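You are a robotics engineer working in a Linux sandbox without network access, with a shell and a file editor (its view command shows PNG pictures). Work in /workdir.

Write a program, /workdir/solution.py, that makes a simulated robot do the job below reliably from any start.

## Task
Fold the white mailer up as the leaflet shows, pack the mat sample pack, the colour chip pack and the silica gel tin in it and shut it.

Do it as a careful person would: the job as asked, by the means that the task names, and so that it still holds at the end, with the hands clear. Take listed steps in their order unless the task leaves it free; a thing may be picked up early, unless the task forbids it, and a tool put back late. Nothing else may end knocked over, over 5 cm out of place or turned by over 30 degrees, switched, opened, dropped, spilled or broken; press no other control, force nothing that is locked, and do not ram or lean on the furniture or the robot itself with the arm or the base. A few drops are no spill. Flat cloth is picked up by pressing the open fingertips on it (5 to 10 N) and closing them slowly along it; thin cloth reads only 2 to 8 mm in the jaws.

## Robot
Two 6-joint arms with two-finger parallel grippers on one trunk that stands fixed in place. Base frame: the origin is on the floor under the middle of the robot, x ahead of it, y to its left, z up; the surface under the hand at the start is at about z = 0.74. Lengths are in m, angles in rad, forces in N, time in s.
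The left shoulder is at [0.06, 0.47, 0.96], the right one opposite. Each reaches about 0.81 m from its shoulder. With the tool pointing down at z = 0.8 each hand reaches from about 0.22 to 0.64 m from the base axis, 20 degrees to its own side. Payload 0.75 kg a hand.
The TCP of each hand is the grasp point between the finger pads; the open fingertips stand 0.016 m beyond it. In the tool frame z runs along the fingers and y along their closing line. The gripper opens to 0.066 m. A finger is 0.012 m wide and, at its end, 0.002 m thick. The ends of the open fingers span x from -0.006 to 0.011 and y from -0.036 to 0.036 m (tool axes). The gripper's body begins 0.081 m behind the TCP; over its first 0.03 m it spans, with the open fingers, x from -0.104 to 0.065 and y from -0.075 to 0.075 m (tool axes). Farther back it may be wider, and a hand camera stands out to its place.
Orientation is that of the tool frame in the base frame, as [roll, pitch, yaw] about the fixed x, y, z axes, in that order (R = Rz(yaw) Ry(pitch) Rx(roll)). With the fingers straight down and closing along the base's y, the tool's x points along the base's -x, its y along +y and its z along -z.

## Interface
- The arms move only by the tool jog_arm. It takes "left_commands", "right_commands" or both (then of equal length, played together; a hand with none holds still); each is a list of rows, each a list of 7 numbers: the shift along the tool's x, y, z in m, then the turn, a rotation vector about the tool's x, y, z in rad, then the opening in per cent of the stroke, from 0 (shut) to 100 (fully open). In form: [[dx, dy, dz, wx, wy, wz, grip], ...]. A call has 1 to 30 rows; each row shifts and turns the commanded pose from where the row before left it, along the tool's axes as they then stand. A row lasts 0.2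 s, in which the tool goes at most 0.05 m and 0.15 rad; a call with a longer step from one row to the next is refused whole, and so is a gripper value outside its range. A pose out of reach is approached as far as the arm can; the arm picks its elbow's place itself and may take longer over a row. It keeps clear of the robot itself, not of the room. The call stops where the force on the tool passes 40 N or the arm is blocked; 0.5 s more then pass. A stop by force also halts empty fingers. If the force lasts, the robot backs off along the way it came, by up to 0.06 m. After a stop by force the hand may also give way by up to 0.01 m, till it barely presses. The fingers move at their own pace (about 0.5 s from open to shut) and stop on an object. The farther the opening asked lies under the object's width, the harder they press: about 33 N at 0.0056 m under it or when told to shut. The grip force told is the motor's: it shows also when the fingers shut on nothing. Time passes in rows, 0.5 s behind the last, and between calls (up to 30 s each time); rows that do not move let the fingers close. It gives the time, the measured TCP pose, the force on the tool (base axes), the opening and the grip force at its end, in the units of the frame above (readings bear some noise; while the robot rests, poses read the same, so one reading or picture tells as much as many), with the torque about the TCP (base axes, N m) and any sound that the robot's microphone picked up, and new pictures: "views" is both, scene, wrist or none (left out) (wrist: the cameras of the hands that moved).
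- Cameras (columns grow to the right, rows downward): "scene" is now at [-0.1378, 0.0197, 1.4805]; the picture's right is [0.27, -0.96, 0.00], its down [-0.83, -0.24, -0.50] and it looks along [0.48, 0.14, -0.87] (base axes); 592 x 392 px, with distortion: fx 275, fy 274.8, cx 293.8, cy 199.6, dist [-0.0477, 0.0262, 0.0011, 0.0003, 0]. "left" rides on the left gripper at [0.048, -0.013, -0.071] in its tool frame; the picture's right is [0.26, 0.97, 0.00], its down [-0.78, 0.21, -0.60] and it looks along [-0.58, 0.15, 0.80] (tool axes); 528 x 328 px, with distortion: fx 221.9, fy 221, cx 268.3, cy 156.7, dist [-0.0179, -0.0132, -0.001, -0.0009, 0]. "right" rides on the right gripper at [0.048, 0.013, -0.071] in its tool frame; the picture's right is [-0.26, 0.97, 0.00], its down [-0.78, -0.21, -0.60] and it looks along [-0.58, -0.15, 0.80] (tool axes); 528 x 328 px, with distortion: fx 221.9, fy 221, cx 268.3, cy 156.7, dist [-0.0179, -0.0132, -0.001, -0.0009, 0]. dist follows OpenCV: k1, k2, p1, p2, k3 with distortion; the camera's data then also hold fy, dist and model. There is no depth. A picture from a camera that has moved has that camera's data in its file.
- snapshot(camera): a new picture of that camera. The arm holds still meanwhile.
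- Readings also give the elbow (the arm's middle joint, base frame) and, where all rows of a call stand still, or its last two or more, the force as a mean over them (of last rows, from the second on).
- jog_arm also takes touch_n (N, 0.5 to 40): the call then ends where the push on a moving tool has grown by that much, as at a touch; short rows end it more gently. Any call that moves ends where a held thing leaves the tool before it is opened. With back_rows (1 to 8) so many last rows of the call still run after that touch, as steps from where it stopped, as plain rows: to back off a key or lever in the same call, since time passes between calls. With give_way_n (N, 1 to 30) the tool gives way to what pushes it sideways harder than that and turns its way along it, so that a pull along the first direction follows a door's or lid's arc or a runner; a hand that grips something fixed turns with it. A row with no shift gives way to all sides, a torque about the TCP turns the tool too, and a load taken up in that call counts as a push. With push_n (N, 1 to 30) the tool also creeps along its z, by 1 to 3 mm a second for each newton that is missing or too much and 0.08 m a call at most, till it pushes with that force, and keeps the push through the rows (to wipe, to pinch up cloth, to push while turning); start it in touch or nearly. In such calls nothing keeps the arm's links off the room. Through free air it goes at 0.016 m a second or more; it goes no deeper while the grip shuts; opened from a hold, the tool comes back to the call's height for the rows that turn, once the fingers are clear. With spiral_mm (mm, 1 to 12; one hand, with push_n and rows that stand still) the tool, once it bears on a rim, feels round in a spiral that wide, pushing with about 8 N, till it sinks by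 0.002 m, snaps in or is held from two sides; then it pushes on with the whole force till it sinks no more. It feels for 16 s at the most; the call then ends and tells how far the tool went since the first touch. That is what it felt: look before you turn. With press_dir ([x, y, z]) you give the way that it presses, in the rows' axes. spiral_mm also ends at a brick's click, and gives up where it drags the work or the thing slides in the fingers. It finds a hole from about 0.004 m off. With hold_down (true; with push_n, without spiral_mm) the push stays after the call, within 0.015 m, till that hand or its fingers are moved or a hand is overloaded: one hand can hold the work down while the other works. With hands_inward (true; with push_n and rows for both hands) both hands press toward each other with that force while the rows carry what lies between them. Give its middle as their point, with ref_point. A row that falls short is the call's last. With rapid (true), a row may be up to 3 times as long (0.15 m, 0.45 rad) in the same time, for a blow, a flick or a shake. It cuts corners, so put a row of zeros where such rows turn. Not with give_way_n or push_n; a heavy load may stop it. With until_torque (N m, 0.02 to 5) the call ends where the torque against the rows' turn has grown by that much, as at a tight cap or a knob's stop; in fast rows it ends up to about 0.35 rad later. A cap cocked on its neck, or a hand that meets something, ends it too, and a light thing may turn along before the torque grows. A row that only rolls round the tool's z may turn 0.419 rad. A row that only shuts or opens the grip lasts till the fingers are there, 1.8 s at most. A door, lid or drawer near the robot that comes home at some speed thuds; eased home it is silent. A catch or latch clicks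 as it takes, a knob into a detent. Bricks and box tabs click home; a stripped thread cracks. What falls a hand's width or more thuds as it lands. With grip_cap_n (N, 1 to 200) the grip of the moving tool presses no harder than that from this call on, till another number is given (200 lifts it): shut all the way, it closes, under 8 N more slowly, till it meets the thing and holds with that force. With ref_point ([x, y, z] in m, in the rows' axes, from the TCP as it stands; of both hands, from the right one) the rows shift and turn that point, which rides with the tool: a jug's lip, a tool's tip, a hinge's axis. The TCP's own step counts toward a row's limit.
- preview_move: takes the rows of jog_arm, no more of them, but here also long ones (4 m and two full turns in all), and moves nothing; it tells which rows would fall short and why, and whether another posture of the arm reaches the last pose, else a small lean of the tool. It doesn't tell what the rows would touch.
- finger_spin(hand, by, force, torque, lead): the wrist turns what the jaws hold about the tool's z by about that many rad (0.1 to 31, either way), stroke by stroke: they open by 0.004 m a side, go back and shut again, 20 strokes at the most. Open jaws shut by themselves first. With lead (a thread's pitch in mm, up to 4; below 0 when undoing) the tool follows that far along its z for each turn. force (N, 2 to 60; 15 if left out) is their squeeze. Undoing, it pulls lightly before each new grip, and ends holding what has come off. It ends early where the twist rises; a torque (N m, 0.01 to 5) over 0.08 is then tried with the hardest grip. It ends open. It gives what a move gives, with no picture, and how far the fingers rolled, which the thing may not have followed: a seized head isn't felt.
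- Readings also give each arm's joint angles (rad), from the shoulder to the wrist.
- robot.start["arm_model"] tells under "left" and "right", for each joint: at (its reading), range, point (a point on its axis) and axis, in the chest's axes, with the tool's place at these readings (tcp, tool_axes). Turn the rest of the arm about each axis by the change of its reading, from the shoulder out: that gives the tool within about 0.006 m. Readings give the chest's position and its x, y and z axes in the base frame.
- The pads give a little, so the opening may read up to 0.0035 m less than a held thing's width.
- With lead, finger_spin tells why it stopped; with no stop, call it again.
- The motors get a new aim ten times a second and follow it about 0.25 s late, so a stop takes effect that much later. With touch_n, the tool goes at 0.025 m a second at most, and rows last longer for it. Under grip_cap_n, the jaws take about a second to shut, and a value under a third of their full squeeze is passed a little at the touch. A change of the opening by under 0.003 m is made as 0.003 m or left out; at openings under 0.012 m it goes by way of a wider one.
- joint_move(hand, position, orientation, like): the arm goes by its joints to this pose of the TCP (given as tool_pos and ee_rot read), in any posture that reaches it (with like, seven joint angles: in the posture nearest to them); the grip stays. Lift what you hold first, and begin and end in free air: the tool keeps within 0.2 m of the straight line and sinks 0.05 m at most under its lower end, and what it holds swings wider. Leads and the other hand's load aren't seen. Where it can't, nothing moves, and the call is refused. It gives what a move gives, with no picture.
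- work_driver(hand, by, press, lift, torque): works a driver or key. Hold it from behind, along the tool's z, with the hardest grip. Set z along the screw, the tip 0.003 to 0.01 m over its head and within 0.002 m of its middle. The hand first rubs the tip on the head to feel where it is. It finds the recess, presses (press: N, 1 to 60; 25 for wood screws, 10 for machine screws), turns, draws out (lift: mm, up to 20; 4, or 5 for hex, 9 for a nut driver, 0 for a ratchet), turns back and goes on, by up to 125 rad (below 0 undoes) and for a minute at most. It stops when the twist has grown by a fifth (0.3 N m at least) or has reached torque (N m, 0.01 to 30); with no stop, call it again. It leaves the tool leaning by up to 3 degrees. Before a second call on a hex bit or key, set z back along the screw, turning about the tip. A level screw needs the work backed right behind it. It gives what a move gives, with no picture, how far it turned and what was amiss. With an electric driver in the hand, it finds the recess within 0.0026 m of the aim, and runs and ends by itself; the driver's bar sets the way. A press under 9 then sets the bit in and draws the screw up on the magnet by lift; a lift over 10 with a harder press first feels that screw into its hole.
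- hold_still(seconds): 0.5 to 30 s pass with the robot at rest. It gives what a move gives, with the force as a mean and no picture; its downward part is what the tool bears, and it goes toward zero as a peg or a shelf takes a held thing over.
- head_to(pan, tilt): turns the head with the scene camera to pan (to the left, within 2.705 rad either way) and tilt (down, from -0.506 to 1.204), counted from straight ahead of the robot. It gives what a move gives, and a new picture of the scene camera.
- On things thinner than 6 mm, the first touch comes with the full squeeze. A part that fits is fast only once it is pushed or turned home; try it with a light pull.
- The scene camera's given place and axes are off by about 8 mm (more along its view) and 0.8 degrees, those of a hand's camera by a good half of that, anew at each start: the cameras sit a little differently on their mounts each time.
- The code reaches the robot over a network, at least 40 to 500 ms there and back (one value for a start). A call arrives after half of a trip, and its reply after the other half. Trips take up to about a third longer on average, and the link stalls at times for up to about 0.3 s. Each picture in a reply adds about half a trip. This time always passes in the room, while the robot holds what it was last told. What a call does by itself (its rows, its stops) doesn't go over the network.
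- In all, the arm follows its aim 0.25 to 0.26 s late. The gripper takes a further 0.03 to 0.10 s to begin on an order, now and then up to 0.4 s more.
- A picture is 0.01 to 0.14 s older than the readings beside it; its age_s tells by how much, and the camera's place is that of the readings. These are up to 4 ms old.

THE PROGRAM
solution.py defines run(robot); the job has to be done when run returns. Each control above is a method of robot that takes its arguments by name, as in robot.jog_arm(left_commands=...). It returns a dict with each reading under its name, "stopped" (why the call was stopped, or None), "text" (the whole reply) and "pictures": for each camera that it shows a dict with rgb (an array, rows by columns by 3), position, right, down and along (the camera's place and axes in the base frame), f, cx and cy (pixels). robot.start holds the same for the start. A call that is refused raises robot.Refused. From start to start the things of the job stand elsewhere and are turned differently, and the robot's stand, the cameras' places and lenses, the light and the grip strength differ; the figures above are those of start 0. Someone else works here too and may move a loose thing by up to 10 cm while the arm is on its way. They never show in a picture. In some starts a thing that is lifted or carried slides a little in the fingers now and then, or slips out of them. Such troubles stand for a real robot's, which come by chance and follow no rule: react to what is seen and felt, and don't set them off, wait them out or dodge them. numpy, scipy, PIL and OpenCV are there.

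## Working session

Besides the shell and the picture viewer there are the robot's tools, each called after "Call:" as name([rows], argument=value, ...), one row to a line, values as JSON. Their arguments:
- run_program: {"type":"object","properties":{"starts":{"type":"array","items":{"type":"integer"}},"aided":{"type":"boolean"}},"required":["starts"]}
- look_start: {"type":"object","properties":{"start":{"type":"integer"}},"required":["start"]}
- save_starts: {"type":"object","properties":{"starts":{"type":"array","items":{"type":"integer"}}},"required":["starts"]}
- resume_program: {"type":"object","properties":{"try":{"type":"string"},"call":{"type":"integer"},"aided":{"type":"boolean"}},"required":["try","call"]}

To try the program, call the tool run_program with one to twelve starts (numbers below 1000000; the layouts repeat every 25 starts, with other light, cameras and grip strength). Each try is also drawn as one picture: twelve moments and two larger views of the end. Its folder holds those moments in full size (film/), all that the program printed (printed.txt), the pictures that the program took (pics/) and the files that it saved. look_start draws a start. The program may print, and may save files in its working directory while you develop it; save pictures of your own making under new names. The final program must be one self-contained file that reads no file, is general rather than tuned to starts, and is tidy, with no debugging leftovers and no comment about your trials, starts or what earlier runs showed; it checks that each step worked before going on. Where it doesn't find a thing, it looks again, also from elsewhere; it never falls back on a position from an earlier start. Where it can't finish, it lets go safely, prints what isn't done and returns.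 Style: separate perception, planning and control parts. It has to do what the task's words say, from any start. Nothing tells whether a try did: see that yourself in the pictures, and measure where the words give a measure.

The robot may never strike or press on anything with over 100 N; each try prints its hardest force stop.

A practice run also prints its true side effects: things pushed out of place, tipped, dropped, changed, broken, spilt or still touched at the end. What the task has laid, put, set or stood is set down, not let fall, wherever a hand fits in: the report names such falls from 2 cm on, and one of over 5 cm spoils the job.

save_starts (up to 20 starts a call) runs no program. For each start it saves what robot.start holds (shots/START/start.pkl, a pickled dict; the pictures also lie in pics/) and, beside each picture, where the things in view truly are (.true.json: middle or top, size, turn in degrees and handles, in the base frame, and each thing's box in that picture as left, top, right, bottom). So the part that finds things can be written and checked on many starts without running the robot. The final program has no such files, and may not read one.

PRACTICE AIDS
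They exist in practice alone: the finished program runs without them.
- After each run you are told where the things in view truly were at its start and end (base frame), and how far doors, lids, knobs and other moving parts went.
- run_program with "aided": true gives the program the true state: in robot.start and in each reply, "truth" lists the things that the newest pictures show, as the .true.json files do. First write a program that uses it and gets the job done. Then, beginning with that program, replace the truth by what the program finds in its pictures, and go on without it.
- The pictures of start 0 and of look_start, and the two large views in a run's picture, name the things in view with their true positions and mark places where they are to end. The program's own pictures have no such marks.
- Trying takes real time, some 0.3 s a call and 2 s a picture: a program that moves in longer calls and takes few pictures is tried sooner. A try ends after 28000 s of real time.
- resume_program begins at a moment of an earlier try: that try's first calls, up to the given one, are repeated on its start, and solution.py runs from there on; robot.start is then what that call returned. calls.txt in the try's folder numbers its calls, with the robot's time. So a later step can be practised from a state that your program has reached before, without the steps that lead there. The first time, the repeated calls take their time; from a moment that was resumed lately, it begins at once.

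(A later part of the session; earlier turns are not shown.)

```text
truly, at the start (base frame, m): white mailer middle [0.471, 0.023, 0.741], turned 69.0 degrees; mat sample pack middle [0.342, -0.341, 0.748], turned -159.0 degrees; white mailer inside top [0.467, 0.024, 0.743], turned 69.0 degrees; colour chip pack middle [0.38, 0.337, 0.748], turned 89.0 degrees; silica gel tin middle [0.606, 0.306, 0.748], turned -153.0 degrees; white mailer right lid wing middle [0.356, 0.184, 0.741], turned to 0.0 degrees (shut 90.0, open 0.0); white mailer right back ear middle [0.437, 0.162, 0.741], turned to 0.0 degrees (shut 90.0, open 0.0); white mailer left lid wing middle [0.278, -0.021, 0.741], turned to 0.0 degrees (shut 90.0, open 0.0); white mailer left back ear middle [0.353, -0.058, 0.741], turned to 0.0 degrees (shut 90.0, open 0.0); white mailer lid middle [0.317, 0.081, 0.741], turned to -0.0 degrees (shut 90.0, open 0.0); white mailer back wall middle [0.393, 0.052, 0.741], turned to -0.0 degrees (shut 90.0, open 0.0); white mailer tuck flap middle [0.245, 0.109, 0.741], turned to -0.0 degrees (shut 90.0, open 0.0); white mailer right outer wall middle [0.517, 0.144, 0.741], turned to -0.0 degrees (shut 90.0, open 0.0); white mailer right wall top middle [0.529, 0.175, 0.741], turned to 0.0 degrees (shut 90.0, open 0.0); white mailer left wall top middle [0.413, -0.129, 0.741], turned to 0.0 degrees (shut 90.0, open 0.0); white mailer left outer wall middle [0.425, -0.098, 0.741], turned to -0.0 degrees (shut 90.0, open 0.0)
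truly, at the end (base frame, m): white mailer right wall top middle [0.427, -0.101, 0.802], turned to 93.6 degrees (shut 90.0, open 0.0); white mailer right outer wall middle [0.427, -0.105, 0.772], turned to 89.6 degrees (shut 90.0, open 0.0); white mailer left wall top middle [0.422, 0.089, 0.802], turned to 93.4 degrees (shut 90.0, open 0.0); white mailer right inner wall middle [0.427, -0.098, 0.772], turned to 85.8 degrees (shut 90.0, open 0.0); white mailer left front ear middle [0.392, 0.088, 0.771], turned to 89.5 degrees (shut 90.0, open 0.0); white mailer left outer wall middle [0.422, 0.092, 0.772], turned to 89.6 degrees (shut 90.0, open 0.0); white mailer left inner wall middle [0.422, 0.085, 0.772], turned to 86.0 degrees (shut 90.0, open 0.0); white mailer left lid wing middle [0.423, 0.081, 0.778], turned to 89.0 degrees (shut 90.0, open 0.0)
truly, parts that move: white mailer right lid wing turns from 90 (shut) to 0 (open) degrees: 0 at the start, 0 to 96.2 on the way, 88.9 at the end; white mailer right back ear turns from 90 (shut) to 0 (open) degrees: 0 at the start, -27.3 to 143.2 on the way, 89.5 at the end; white mailer left lid wing turns from 90 (shut) to 0 (open) degrees: 0 at the start, -0.2 to 98.3 on the way, 89 at the end; white mailer left back ear turns from 90 (shut) to 0 (open) degrees: 0 at the start, -27.3 to 139.1 on the way, 89.5 at the end; white mailer lid turns from 90 (shut) to 0 (open) degrees: -0 at the start, -62.5 to 91.4 on the way, 91.4 at the end; white mailer back wall turns from 90 (shut) to 0 (open) degrees: -0 at the start, -0.4 to 147.4 on the way, 91.2 at the end; white mailer tuck flap turns from 90 (shut) to 0 (open) degrees: -0 at the start, -0 to 123.3 on the way, 88.2 at the end; white mailer right outer wall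 turns from 90 (shut) to 0 (open) degrees: -0 at the start, -0.2 to 90.4 on the way, 89.6 at the end
Could not raise the front wall: a move ended early: stopped in row 1 (left hand): the force on the tool passed its limit at 40 N (the readings are from after the stop); the commanded pose is now the measured one.
Could not raise the back wall: the right hand does not reach all the way.

start 103: the program ran to its end; ended at 2390 s after 1134 calls; force stops 0; side effects: none; picture: runs/124_start103/film.png
truly, at the start (base frame, m): white mailer middle [0.395, 0.149, 0.741], turned 96.0 degrees; mat sample pack middle [0.427, -0.337, 0.748], turned 158.0 degrees; white mailer inside top [0.391, 0.149, 0.743], turned 96.0 degrees; colour chip pack middle [0.317, 0.409, 0.748], turned -133.0 degrees; silica gel tin middle [0.507, 0.401, 0.748], turned 135.0 degrees; white mailer left back ear middle [0.326, 0.023, 0.741], turned to 0.0 degrees (shut 90.0, open 0.0); white mailer left lid wing middle [0.243, 0.023, 0.741], turned to 0.0 degrees (shut 90.0, open 0.0); white mailer left outer wall middle [0.408, 0.021, 0.741], turned to -0.0 degrees (shut 90.0, open 0.0); white mailer left wall top middle [0.412, -0.013, 0.741], turned to 0.0 degrees (shut 90.0, open 0.0); white mailer left inner wall middle [0.415, -0.046, 0.741], turned to 0.0 degrees (shut 90.0, open 0.0); white mailer back wall middle [0.312, 0.141, 0.741], turned to -0.0 degrees (shut 90.0, open 0.0); white mailer lid middle [0.231, 0.132, 0.741], turned to -0.0 degrees (shut 90.0, open 0.0); white mailer right inner wall middle [0.375, 0.344, 0.741], turned to 0.0 degrees (shut 90.0, open 0.0); white mailer right wall top middle [0.378, 0.311, 0.741], turned to 0.0 degrees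 (shut 90.0, open 0.0); white mailer right outer wall middle [0.382, 0.278, 0.741], turned to -0.0 degrees (shut 90.0, open 0.0); white mailer right back ear middle [0.302, 0.258, 0.741], turned to 0.0 degrees (shut 90.0, open 0.0)
truly, at the end (base frame, m): white mailer left wall top middle [0.416, 0.093, 0.803], turned to 84.0 degrees (shut 90.0, open 0.0); white mailer right wall top middle [0.43, -0.097, 0.802], turned to 93.4 degrees (shut 90.0, open 0.0); white mailer left front ear middle [0.386, 0.091, 0.771], turned to 89.5 degrees (shut 90.0, open 0.0); white mailer left outer wall middle [0.416, 0.097, 0.772], turned to 89.6 degrees (shut 90.0, open 0.0); white mailer right outer wall middle [0.43, -0.1, 0.772], turned to 89.6 degrees (shut 90.0, open 0.0); white mailer left inner wall middle [0.416, 0.09, 0.773], turned to 95.3 degrees (shut 90.0, open 0.0); white mailer left lid wing middle [0.418, 0.086, 0.778], turned to 89.0 degrees (shut 90.0, open 0.0); white mailer right inner wall middle [0.43, -0.093, 0.772], turned to 86.0 degrees (shut 90.0, open 0.0)
truly, parts that move: white mailer left back ear turns from 90 (shut) to 0 (open) degrees: 0 at the start, -30.2 to 136.1 on the way, 89.5 at the end; white mailer left lid wing turns from 90 (shut) to 0 (open) degrees: 0 at the start, -0.2 to 96.1 on the way, 89 at the end; white mailer left outer wall turns from 90 (shut) to 0 (open) degrees: -0 at the start, -0.2 to 90.4 on the way, 89.6 at the end; white mailer left wall top turns from 90 (shut) to 0 (open) degrees: 0 at the start, -0.3 to 98.9 on the way, 84 at the end; white mailer left inner wall turns from 90 (shut) to 0 (open) degrees: 0 at the start, 0 to 110.5 on the way, 95.3 at the end; white mailer back wall turns from 90 (shut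) to 0 (open) degrees: -0 at the start, -0.3 to 148.7 on the way, 91.2 at the end; white mailer lid turns from 90 (shut) to 0 (open) degrees: -0 at the start, -62.9 to 91.4 on the way, 91.4 at the end; white mailer right inner wall turns from 90 (shut) to 0 (open) degrees: 0 at the start, 0 to 107.4 on the way, 86 at the end

start 116: the program ran to its end; ended at 2220 s after 1262 calls; force stops 0; side effects: none; picture: runs/124_start116/film.png
truly, at the start (base frame, m): white mailer middle [0.43, -0.067, 0.741], turned 120.0 degrees; mat sample pack middle [0.508, -0.347, 0.748], turned 46.0 degrees; white mailer inside top [0.426, -0.069, 0.743], turned 120.0 degrees; colour chip pack middle [0.353, 0.383, 0.748], turned -41.0 degrees; silica gel tin middle [0.471, 0.176, 0.748], turned -32.0 degrees; white mailer left back ear middle [0.419, -0.21, 0.741], turned to 0.0 degrees (shut 90.0, open 0.0); white mailer right inner wall middle [0.331, 0.103, 0.741], turned to 0.0 degrees (shut 90.0, open 0.0); white mailer back wall middle [0.358, -0.108, 0.741], turned to -0.0 degrees (shut 90.0, open 0.0); white mailer left lid wing middle [0.343, -0.244, 0.741], turned to 0.0 degrees (shut 90.0, open 0.0); white mailer lid middle [0.288, -0.149, 0.741], turned to -0.0 degrees (shut 90.0, open 0.0); white mailer right wall top middle [0.348, 0.074, 0.741], turned to 0.0 degrees (shut 90.0, open 0.0); white mailer right front ear middle [0.441, 0.076, 0.741], turned to -0.0 degrees (shut 90.0, open 0.0); white mailer left outer wall middle [0.495, -0.178, 0.741], turned to -0.0 degrees (shut 90.0, open 0.0); white mailer right outer wall middle [0.365, 0.045, 0.741], turned to -0.0 degrees (shut 90.0, open 0.0); white mailer left wall top middle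 [0.512, -0.207, 0.741], turned to 0.0 degrees (shut 90.0, open 0.0); white mailer tuck flap middle [0.22, -0.188, 0.741], turned to -0.0 degrees (shut 90.0, open 0.0)
truly, at the end (base frame, m): white mailer right wall top middle [0.424, -0.111, 0.802], turned to 93.2 degrees (shut 90.0, open 0.0); white mailer right outer wall middle [0.424, -0.114, 0.772], turned to 89.6 degrees (shut 90.0, open 0.0); white mailer left wall top middle [0.417, 0.079, 0.802], turned to 91.0 degrees (shut 90.0, open 0.0); white mailer right inner wall middle [0.423, -0.107, 0.772], turned to 86.1 degrees (shut 90.0, open 0.0); white mailer left front ear middle [0.387, 0.078, 0.771], turned to 89.4 degrees (shut 90.0, open 0.0); white mailer left outer wall middle [0.417, 0.083, 0.772], turned to 89.5 degrees (shut 90.0, open 0.0); white mailer left inner wall middle [0.417, 0.076, 0.772], turned to 88.4 degrees (shut 90.0, open 0.0); white mailer left lid wing middle [0.418, 0.072, 0.778], turned to 89.0 degrees (shut 90.0, open 0.0)
truly, parts that move: white mailer left back ear turns from 90 (shut) to 0 (open) degrees: 0 at the start, -32.2 to 137.7 on the way, 89.5 at the end; white mailer right inner wall turns from 90 (shut) to 0 (open) degrees: 0 at the start, 0 to 110.3 on the way, 86.1 at the end; white mailer back wall turns from 90 (shut) to 0 (open) degrees: -0 at the start, -0.3 to 149.2 on the way, 91.2 at the end; white mailer left lid wing turns from 90 (shut) to 0 (open) degrees: 0 at the start, -0.1 to 96.2 on the way, 89 at the end; white mailer lid turns from 90 (shut) to 0 (open) degrees: -0 at the start, -61.3 to 91.4 on the way, 91.4 at the end; white mailer right wall top turns from 90 (shut) to 0 (open) degrees: 0 at the start, -0.1 to 98.6 on the way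, 93.2 at the end; white mailer right front ear turns from 90 (shut) to 0 (open) degrees: -0 at the start, -22 to 140.2 on the way, 89.5 at the end; white mailer left outer wall turns from 90 (shut) to 0 (open) degrees: -0 at the start, -0.2 to 91 on the way, 89.5 at the end

start 120: the program ran to its end; ended at 2053 s after 1246 calls; force stops 0; side effects: none; picture: runs/124_start120/film.png
truly, at the start (base frame, m): white mailer middle [0.287, -0.006, 0.741], turned -82.0 degrees; mat sample pack middle [0.475, -0.277, 0.748], turned 54.0 degrees; white mailer inside top [0.291, -0.005, 0.743], turned -82.0 degrees; colour chip pack middle [0.326, 0.32, 0.748], turned 149.0 degrees; silica gel tin middle [0.436, 0.221, 0.748], turned 26.0 degrees; white mailer right outer wall middle [0.304, -0.134, 0.741], turned to -0.0 degrees (shut 90.0, open 0.0); white mailer right wall top middle [0.309, -0.167, 0.741], turned to 0.0 degrees (shut 90.0, open 0.0); white mailer left back ear middle [0.352, 0.122, 0.741], turned to 0.0 degrees (shut 90.0, open 0.0); white mailer right inner wall middle [0.313, -0.2, 0.741], turned to 0.0 degrees (shut 90.0, open 0.0); white mailer right back ear middle [0.383, -0.112, 0.741], turned to 0.0 degrees (shut 90.0, open 0.0); white mailer left lid wing middle [0.435, 0.124, 0.741], turned to 0.0 degrees (shut 90.0, open 0.0); white mailer left inner wall middle [0.26, 0.188, 0.741], turned to 0.0 degrees (shut 90.0, open 0.0); white mailer left wall top middle [0.265, 0.155, 0.741], turned to 0.0 degrees (shut 90.0, open 0.0); white mailer right front ear middle [0.222, -0.134, 0.741], turned to -0.0 degrees (shut 90.0, open 0.0); white mailer left outer wall middle [0.269, 0.122, 0.741], turned to -0.0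 degrees (shut 90.0, open 0.0); white mailer right lid wing middle [0.465, -0.092, 0.741], turned to 0.0 degrees (shut 90.0, open 0.0)
truly, at the end (base frame, m): white mailer right wall top middle [0.428, -0.105, 0.803], turned to 86.9 degrees (shut 90.0, open 0.0); white mailer left wall top middle [0.423, 0.085, 0.803], turned to 85.3 degrees (shut 90.0, open 0.0); white mailer right inner wall middle [0.428, -0.102, 0.773], turned to 92.4 degrees (shut 90.0, open 0.0); white mailer left front ear middle [0.393, 0.084, 0.771], turned to 89.4 degrees (shut 90.0, open 0.0); white mailer left outer wall middle [0.423, 0.088, 0.772], turned to 89.6 degrees (shut 90.0, open 0.0); white mailer left inner wall middle [0.423, 0.081, 0.773], turned to 94.0 degrees (shut 90.0, open 0.0); white mailer left lid wing middle [0.425, 0.077, 0.778], turned to 89.0 degrees (shut 90.0, open 0.0)
truly, parts that move: white mailer right outer wall turns from 90 (shut) to 0 (open) degrees: -0 at the start, -0.1 to 90.4 on the way, 89.5 at the end; white mailer right wall top turns from 90 (shut) to 0 (open) degrees: 0 at the start, -0.2 to 98.4 on the way, 86.9 at the end; white mailer left back ear turns from 90 (shut) to 0 (open) degrees: 0 at the start, -26.4 to 137.1 on the way, 89.4 at the end; white mailer right inner wall turns from 90 (shut) to 0 (open) degrees: 0 at the start, 0 to 107 on the way, 92.4 at the end; white mailer right back ear turns from 90 (shut) to 0 (open) degrees: 0 at the start, -26.4 to 142.3 on the way, 89.5 at the end; white mailer left lid wing turns from 90 (shut) to 0 (open) degrees: 0 at the start, -0.6 to 95.2 on the way, 89 at the end; white mailer left inner wall turns from 90 (shut) to 0 (open) degrees: 0 at the start, 0 to 110.5 on the way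, 94 at the end; white mailer left wall top turns from 90 (shut) to 0 (open) degrees: 0 at the start, -0.3 to 95.3 on the way, 85.3 at the end
Could not pack the silica gel tin: the silica gel tin is not where it was.

start 113: the program ran to its end; ended at 1146 s after 644 calls; force stops 6, the hardest at 46 N; side effects: none; picture: runs/124_start113/film.png
truly, at the start (base frame, m): white mailer middle [0.304, 0.121, 0.741], turned -56.0 degrees; mat sample pack middle [0.415, -0.188, 0.748], turned 44.0 degrees; white mailer inside top [0.307, 0.123, 0.743], turned -56.0 degrees; colour chip pack middle [0.279, 0.522, 0.748], turned 142.0 degrees; silica gel tin middle [0.474, 0.408, 0.748], turned -151.0 degrees; white mailer right front ear middle [0.303, -0.022, 0.741], turned to -0.0 degrees (shut 90.0, open 0.0); white mailer front wall middle [0.236, 0.075, 0.741], turned to -0.0 degrees (shut 90.0, open 0.0); white mailer right outer wall middle [0.377, 0.014, 0.741], turned to -0.0 degrees (shut 90.0, open 0.0); white mailer right wall top middle [0.396, -0.014, 0.741], turned to 0.0 degrees (shut 90.0, open 0.0); white mailer right inner wall middle [0.414, -0.041, 0.741], turned to 0.0 degrees (shut 90.0, open 0.0); white mailer right back ear middle [0.438, 0.069, 0.741], turned to 0.0 degrees (shut 90.0, open 0.0); white mailer back wall middle [0.373, 0.168, 0.741], turned to -0.0 degrees (shut 90.0, open 0.0); white mailer left outer wall middle [0.232, 0.228, 0.741], turned to -0.0 degrees (shut 90.0, open 0.0); white mailer left lid wing middle [0.379, 0.304, 0.741], turned to 0.0 degrees (shut 90.0, open 0.0); white mailer left back ear middle [0.305, 0.265, 0.741], turned to 0.0 degrees (shut 90.0, open 0.0); white mailer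 right lid wing middle [0.502, 0.123, 0.741], turned to 0.0 degrees (shut 90.0, open 0.0)
truly, at the end (base frame, m): white mailer middle [0.413, 0.001, 0.741], turned -92.0 degrees; mat sample pack middle [0.425, -0.374, 0.748], turned 0.0 degrees; white mailer inside top [0.417, 0.001, 0.743], turned -92.0 degrees; colour chip pack middle [0.279, 0.522, 0.748], turned 142.0 degrees; silica gel tin middle [0.474, 0.408, 0.748], turned -151.0 degrees; white mailer right front ear middle [0.345, -0.114, 0.769], turned to -12.2 degrees (shut 90.0, open 0.0); white mailer left front ear middle [0.38, 0.099, 0.775], turned to 84.0 degrees (shut 90.0, open 0.0); white mailer front wall middle [0.354, 0.003, 0.771], turned to 77.7 degrees (shut 90.0, open 0.0); white mailer right lid wing middle [0.48, -0.111, 0.852], turned to 5.3 degrees (shut 90.0, open 0.0); white mailer left lid wing middle [0.489, 0.108, 0.852], turned to 0.2 degrees (shut 90.0, open 0.0); white mailer right outer wall middle [0.408, -0.128, 0.742], turned to 0.0 degrees (shut 90.0, open 0.0); white mailer left back ear middle [0.451, 0.097, 0.774], turned to 83.0 degrees (shut 90.0, open 0.0); white mailer left outer wall middle [0.417, 0.13, 0.742], turned to 0.0 degrees (shut 90.0, open 0.0); white mailer right wall top middle [0.407, -0.162, 0.742], turned to -0.1 degrees (shut 90.0, open 0.0); white mailer right inner wall middle [0.406, -0.194, 0.75], turned to 16.5 degrees (shut 90.0, open 0.0); white mailer lid middle [0.485, -0.002, 0.852], turned to 0.5 degrees (shut 90.0, open 0.0)
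truly, parts that move: white mailer right front ear turns from 90 (shut) to 0 (open) degrees: -0 at the start, -26.8 to -0 on the way, -12.2 at the end; white mailer front wall turns from 90 (shut) to 0 (open) degrees: -0 at the start, -0 to 146 on the way, 77.7 at the end; white mailer right outer wall turns from 90 (shut) to 0 (open) degrees: -0 at the start, -0.1 to 0.1 on the way, 0 at the end; white mailer right wall top turns from 90 (shut) to 0 (open) degrees: 0 at the start, -0.2 to 1.3 on the way, -0.1 at the end; white mailer right inner wall turns from 90 (shut) to 0 (open) degrees: 0 at the start, 0 to 35.8 on the way, 16.5 at the end; white mailer right back ear turns from 90 (shut) to 0 (open) degrees: 0 at the start, -38.6 to 0.1 on the way, -19.1 at the end; white mailer back wall turns from 90 (shut) to 0 (open) degrees: -0 at the start, -0.3 to 150.7 on the way, 79.4 at the end; white mailer left outer wall turns from 90 (shut) to 0 (open) degrees: -0 at the start, -0.2 to 2.5 on the way, 0 at the end
Could not turn the right ears in: a move ended early: stopped in row 4 (right hand): the force on the tool passed its limit at 45 N (the readings are from after the stop); the commanded pose is now the measured one.
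Could not turn the right ears in: a move ended early: stopped in row 4 (right hand): the force on the tool passed its limit at 46 N (the readings are from after the stop); the commanded pose is now the measured one.
Could not turn the right ears in: a move ended early: stopped in row 4 (right hand): the force on the tool passed its limit at 46 N (the readings are from after the stop); the commanded pose is now the measured one.
Could not turn the right ears in: a move ended early: stopped in row 4 (right hand): the force on the tool passed its limit at 40 N (the readings are from after the stop); the commanded pose is now the measured one.
Could not turn the right ears in: a move ended early: stopped in row 3 (right hand): the force on the tool passed its limit at 45 N (the readings are from after the stop); the commanded pose is now the measured one.
Could not turn the right ears in: a move ended early: stopped in row 4 (right hand): the force on the tool passed its limit at 40 N (the readings are from after the stop); the commanded pose is now the measured one.

start 117: the program ran to its end; ended at 2314 s after 1304 calls; force stops 0; side effects: none; picture: runs/124_start117/film.png
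truly, at the start (base frame, m): white mailer middle [0.343, 0.16, 0.741], turned -74.0 degrees; mat sample pack middle [0.351, -0.203, 0.748], turned -24.0 degrees; white mailer inside top [0.347, 0.161, 0.743], turned -74.0 degrees; colour chip pack middle [0.501, 0.464, 0.748], turned -104.0 degrees; silica gel tin middle [0.612, 0.362, 0.748], turned -10.0 degrees; white mailer right front ear middle [0.297, 0.024, 0.741], turned to -0.0 degrees (shut 90.0, open 0.0); white mailer right outer wall middle [0.378, 0.036, 0.741], turned to -0.0 degrees (shut 90.0, open 0.0); white mailer right wall top middle [0.388, 0.003, 0.741], turned to 0.0 degrees (shut 90.0, open 0.0); white mailer right inner wall middle [0.397, -0.029, 0.741], turned to 0.0 degrees (shut 90.0, open 0.0); white mailer front wall middle [0.264, 0.137, 0.741], turned to -0.0 degrees (shut 90.0, open 0.0); white mailer right back ear middle [0.454, 0.069, 0.741], turned to 0.0 degrees (shut 90.0, open 0.0); white mailer back wall middle [0.423, 0.183, 0.741], turned to -0.0 degrees (shut 90.0, open 0.0); white mailer left inner wall middle [0.29, 0.349, 0.741], turned to 0.0 degrees (shut 90.0, open 0.0); white mailer left wall top middle [0.299, 0.317, 0.741], turned to 0.0 degrees (shut 90.0, open 0.0); white mailer left front ear middle [0.233, 0.251, 0.741], turned to -0.0 degrees (shut 90.0, open 0.0); white mailer left outer wall middle [0.308, 0.284, 0.741], turned to -0.0 degrees (shut 90.0, open 0.0)
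truly, at the end (base frame, m): white mailer right wall top middle [0.433, -0.113, 0.803], turned to 87.0 degrees (shut 90.0, open 0.0); white mailer right outer wall middle [0.433, -0.117, 0.772], turned to 89.5 degrees (shut 90.0, open 0.0); white mailer left wall top middle [0.422, 0.077, 0.803], turned to 89.7 degrees (shut 90.0, open 0.0); white mailer right inner wall middle [0.433, -0.11, 0.773], turned to 92.3 degrees (shut 90.0, open 0.0); white mailer left front ear middle [0.393, 0.075, 0.771], turned to 89.4 degrees (shut 90.0, open 0.0); white mailer left outer wall middle [0.422, 0.08, 0.772], turned to 89.5 degrees (shut 90.0, open 0.0); white mailer left inner wall middle [0.423, 0.073, 0.773], turned to 89.7 degrees (shut 90.0, open 0.0); white mailer left lid wing middle [0.424, 0.069, 0.778], turned to 89.0 degrees (shut 90.0, open 0.0)
truly, parts that move: white mailer right front ear turns from 90 (shut) to 0 (open) degrees: -0 at the start, -39.8 to 136.4 on the way, 89.4 at the end; white mailer right outer wall turns from 90 (shut) to 0 (open) degrees: -0 at the start, -0.2 to 90.4 on the way, 89.5 at the end; white mailer right wall top turns from 90 (shut) to 0 (open) degrees: 0 at the start, 0 to 98.4 on the way, 87 at the end; white mailer right inner wall turns from 90 (shut) to 0 (open) degrees: 0 at the start, 0 to 110.7 on the way, 92.3 at the end; white mailer front wall turns from 90 (shut) to 0 (open) degrees: -0 at the start, -0 to 149.7 on the way, 89.2 at the end; white mailer right back ear turns from 90 (shut) to 0 (open) degrees: 0 at the start, -27.8 to 145 on the way, 89.5 at the end; white mailer back wall turns from 90 (shut) to 0 (open) degrees: -0 at the start, -0.4 to 148.1 on the way, 91.1 at the end; white mailer left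 inner wall turns from 90 (shut) to 0 (open) degrees: 0 at the start, 0 to 111.2 on the way, 89.7 at the end
Could not set aside the mat sample pack: the mat sample pack is not where it was.
Could not pack the mat sample pack: a move ended early: stopped in row 5 (right hand): the held thing left the tool; the commanded pose is now the measured one.
```

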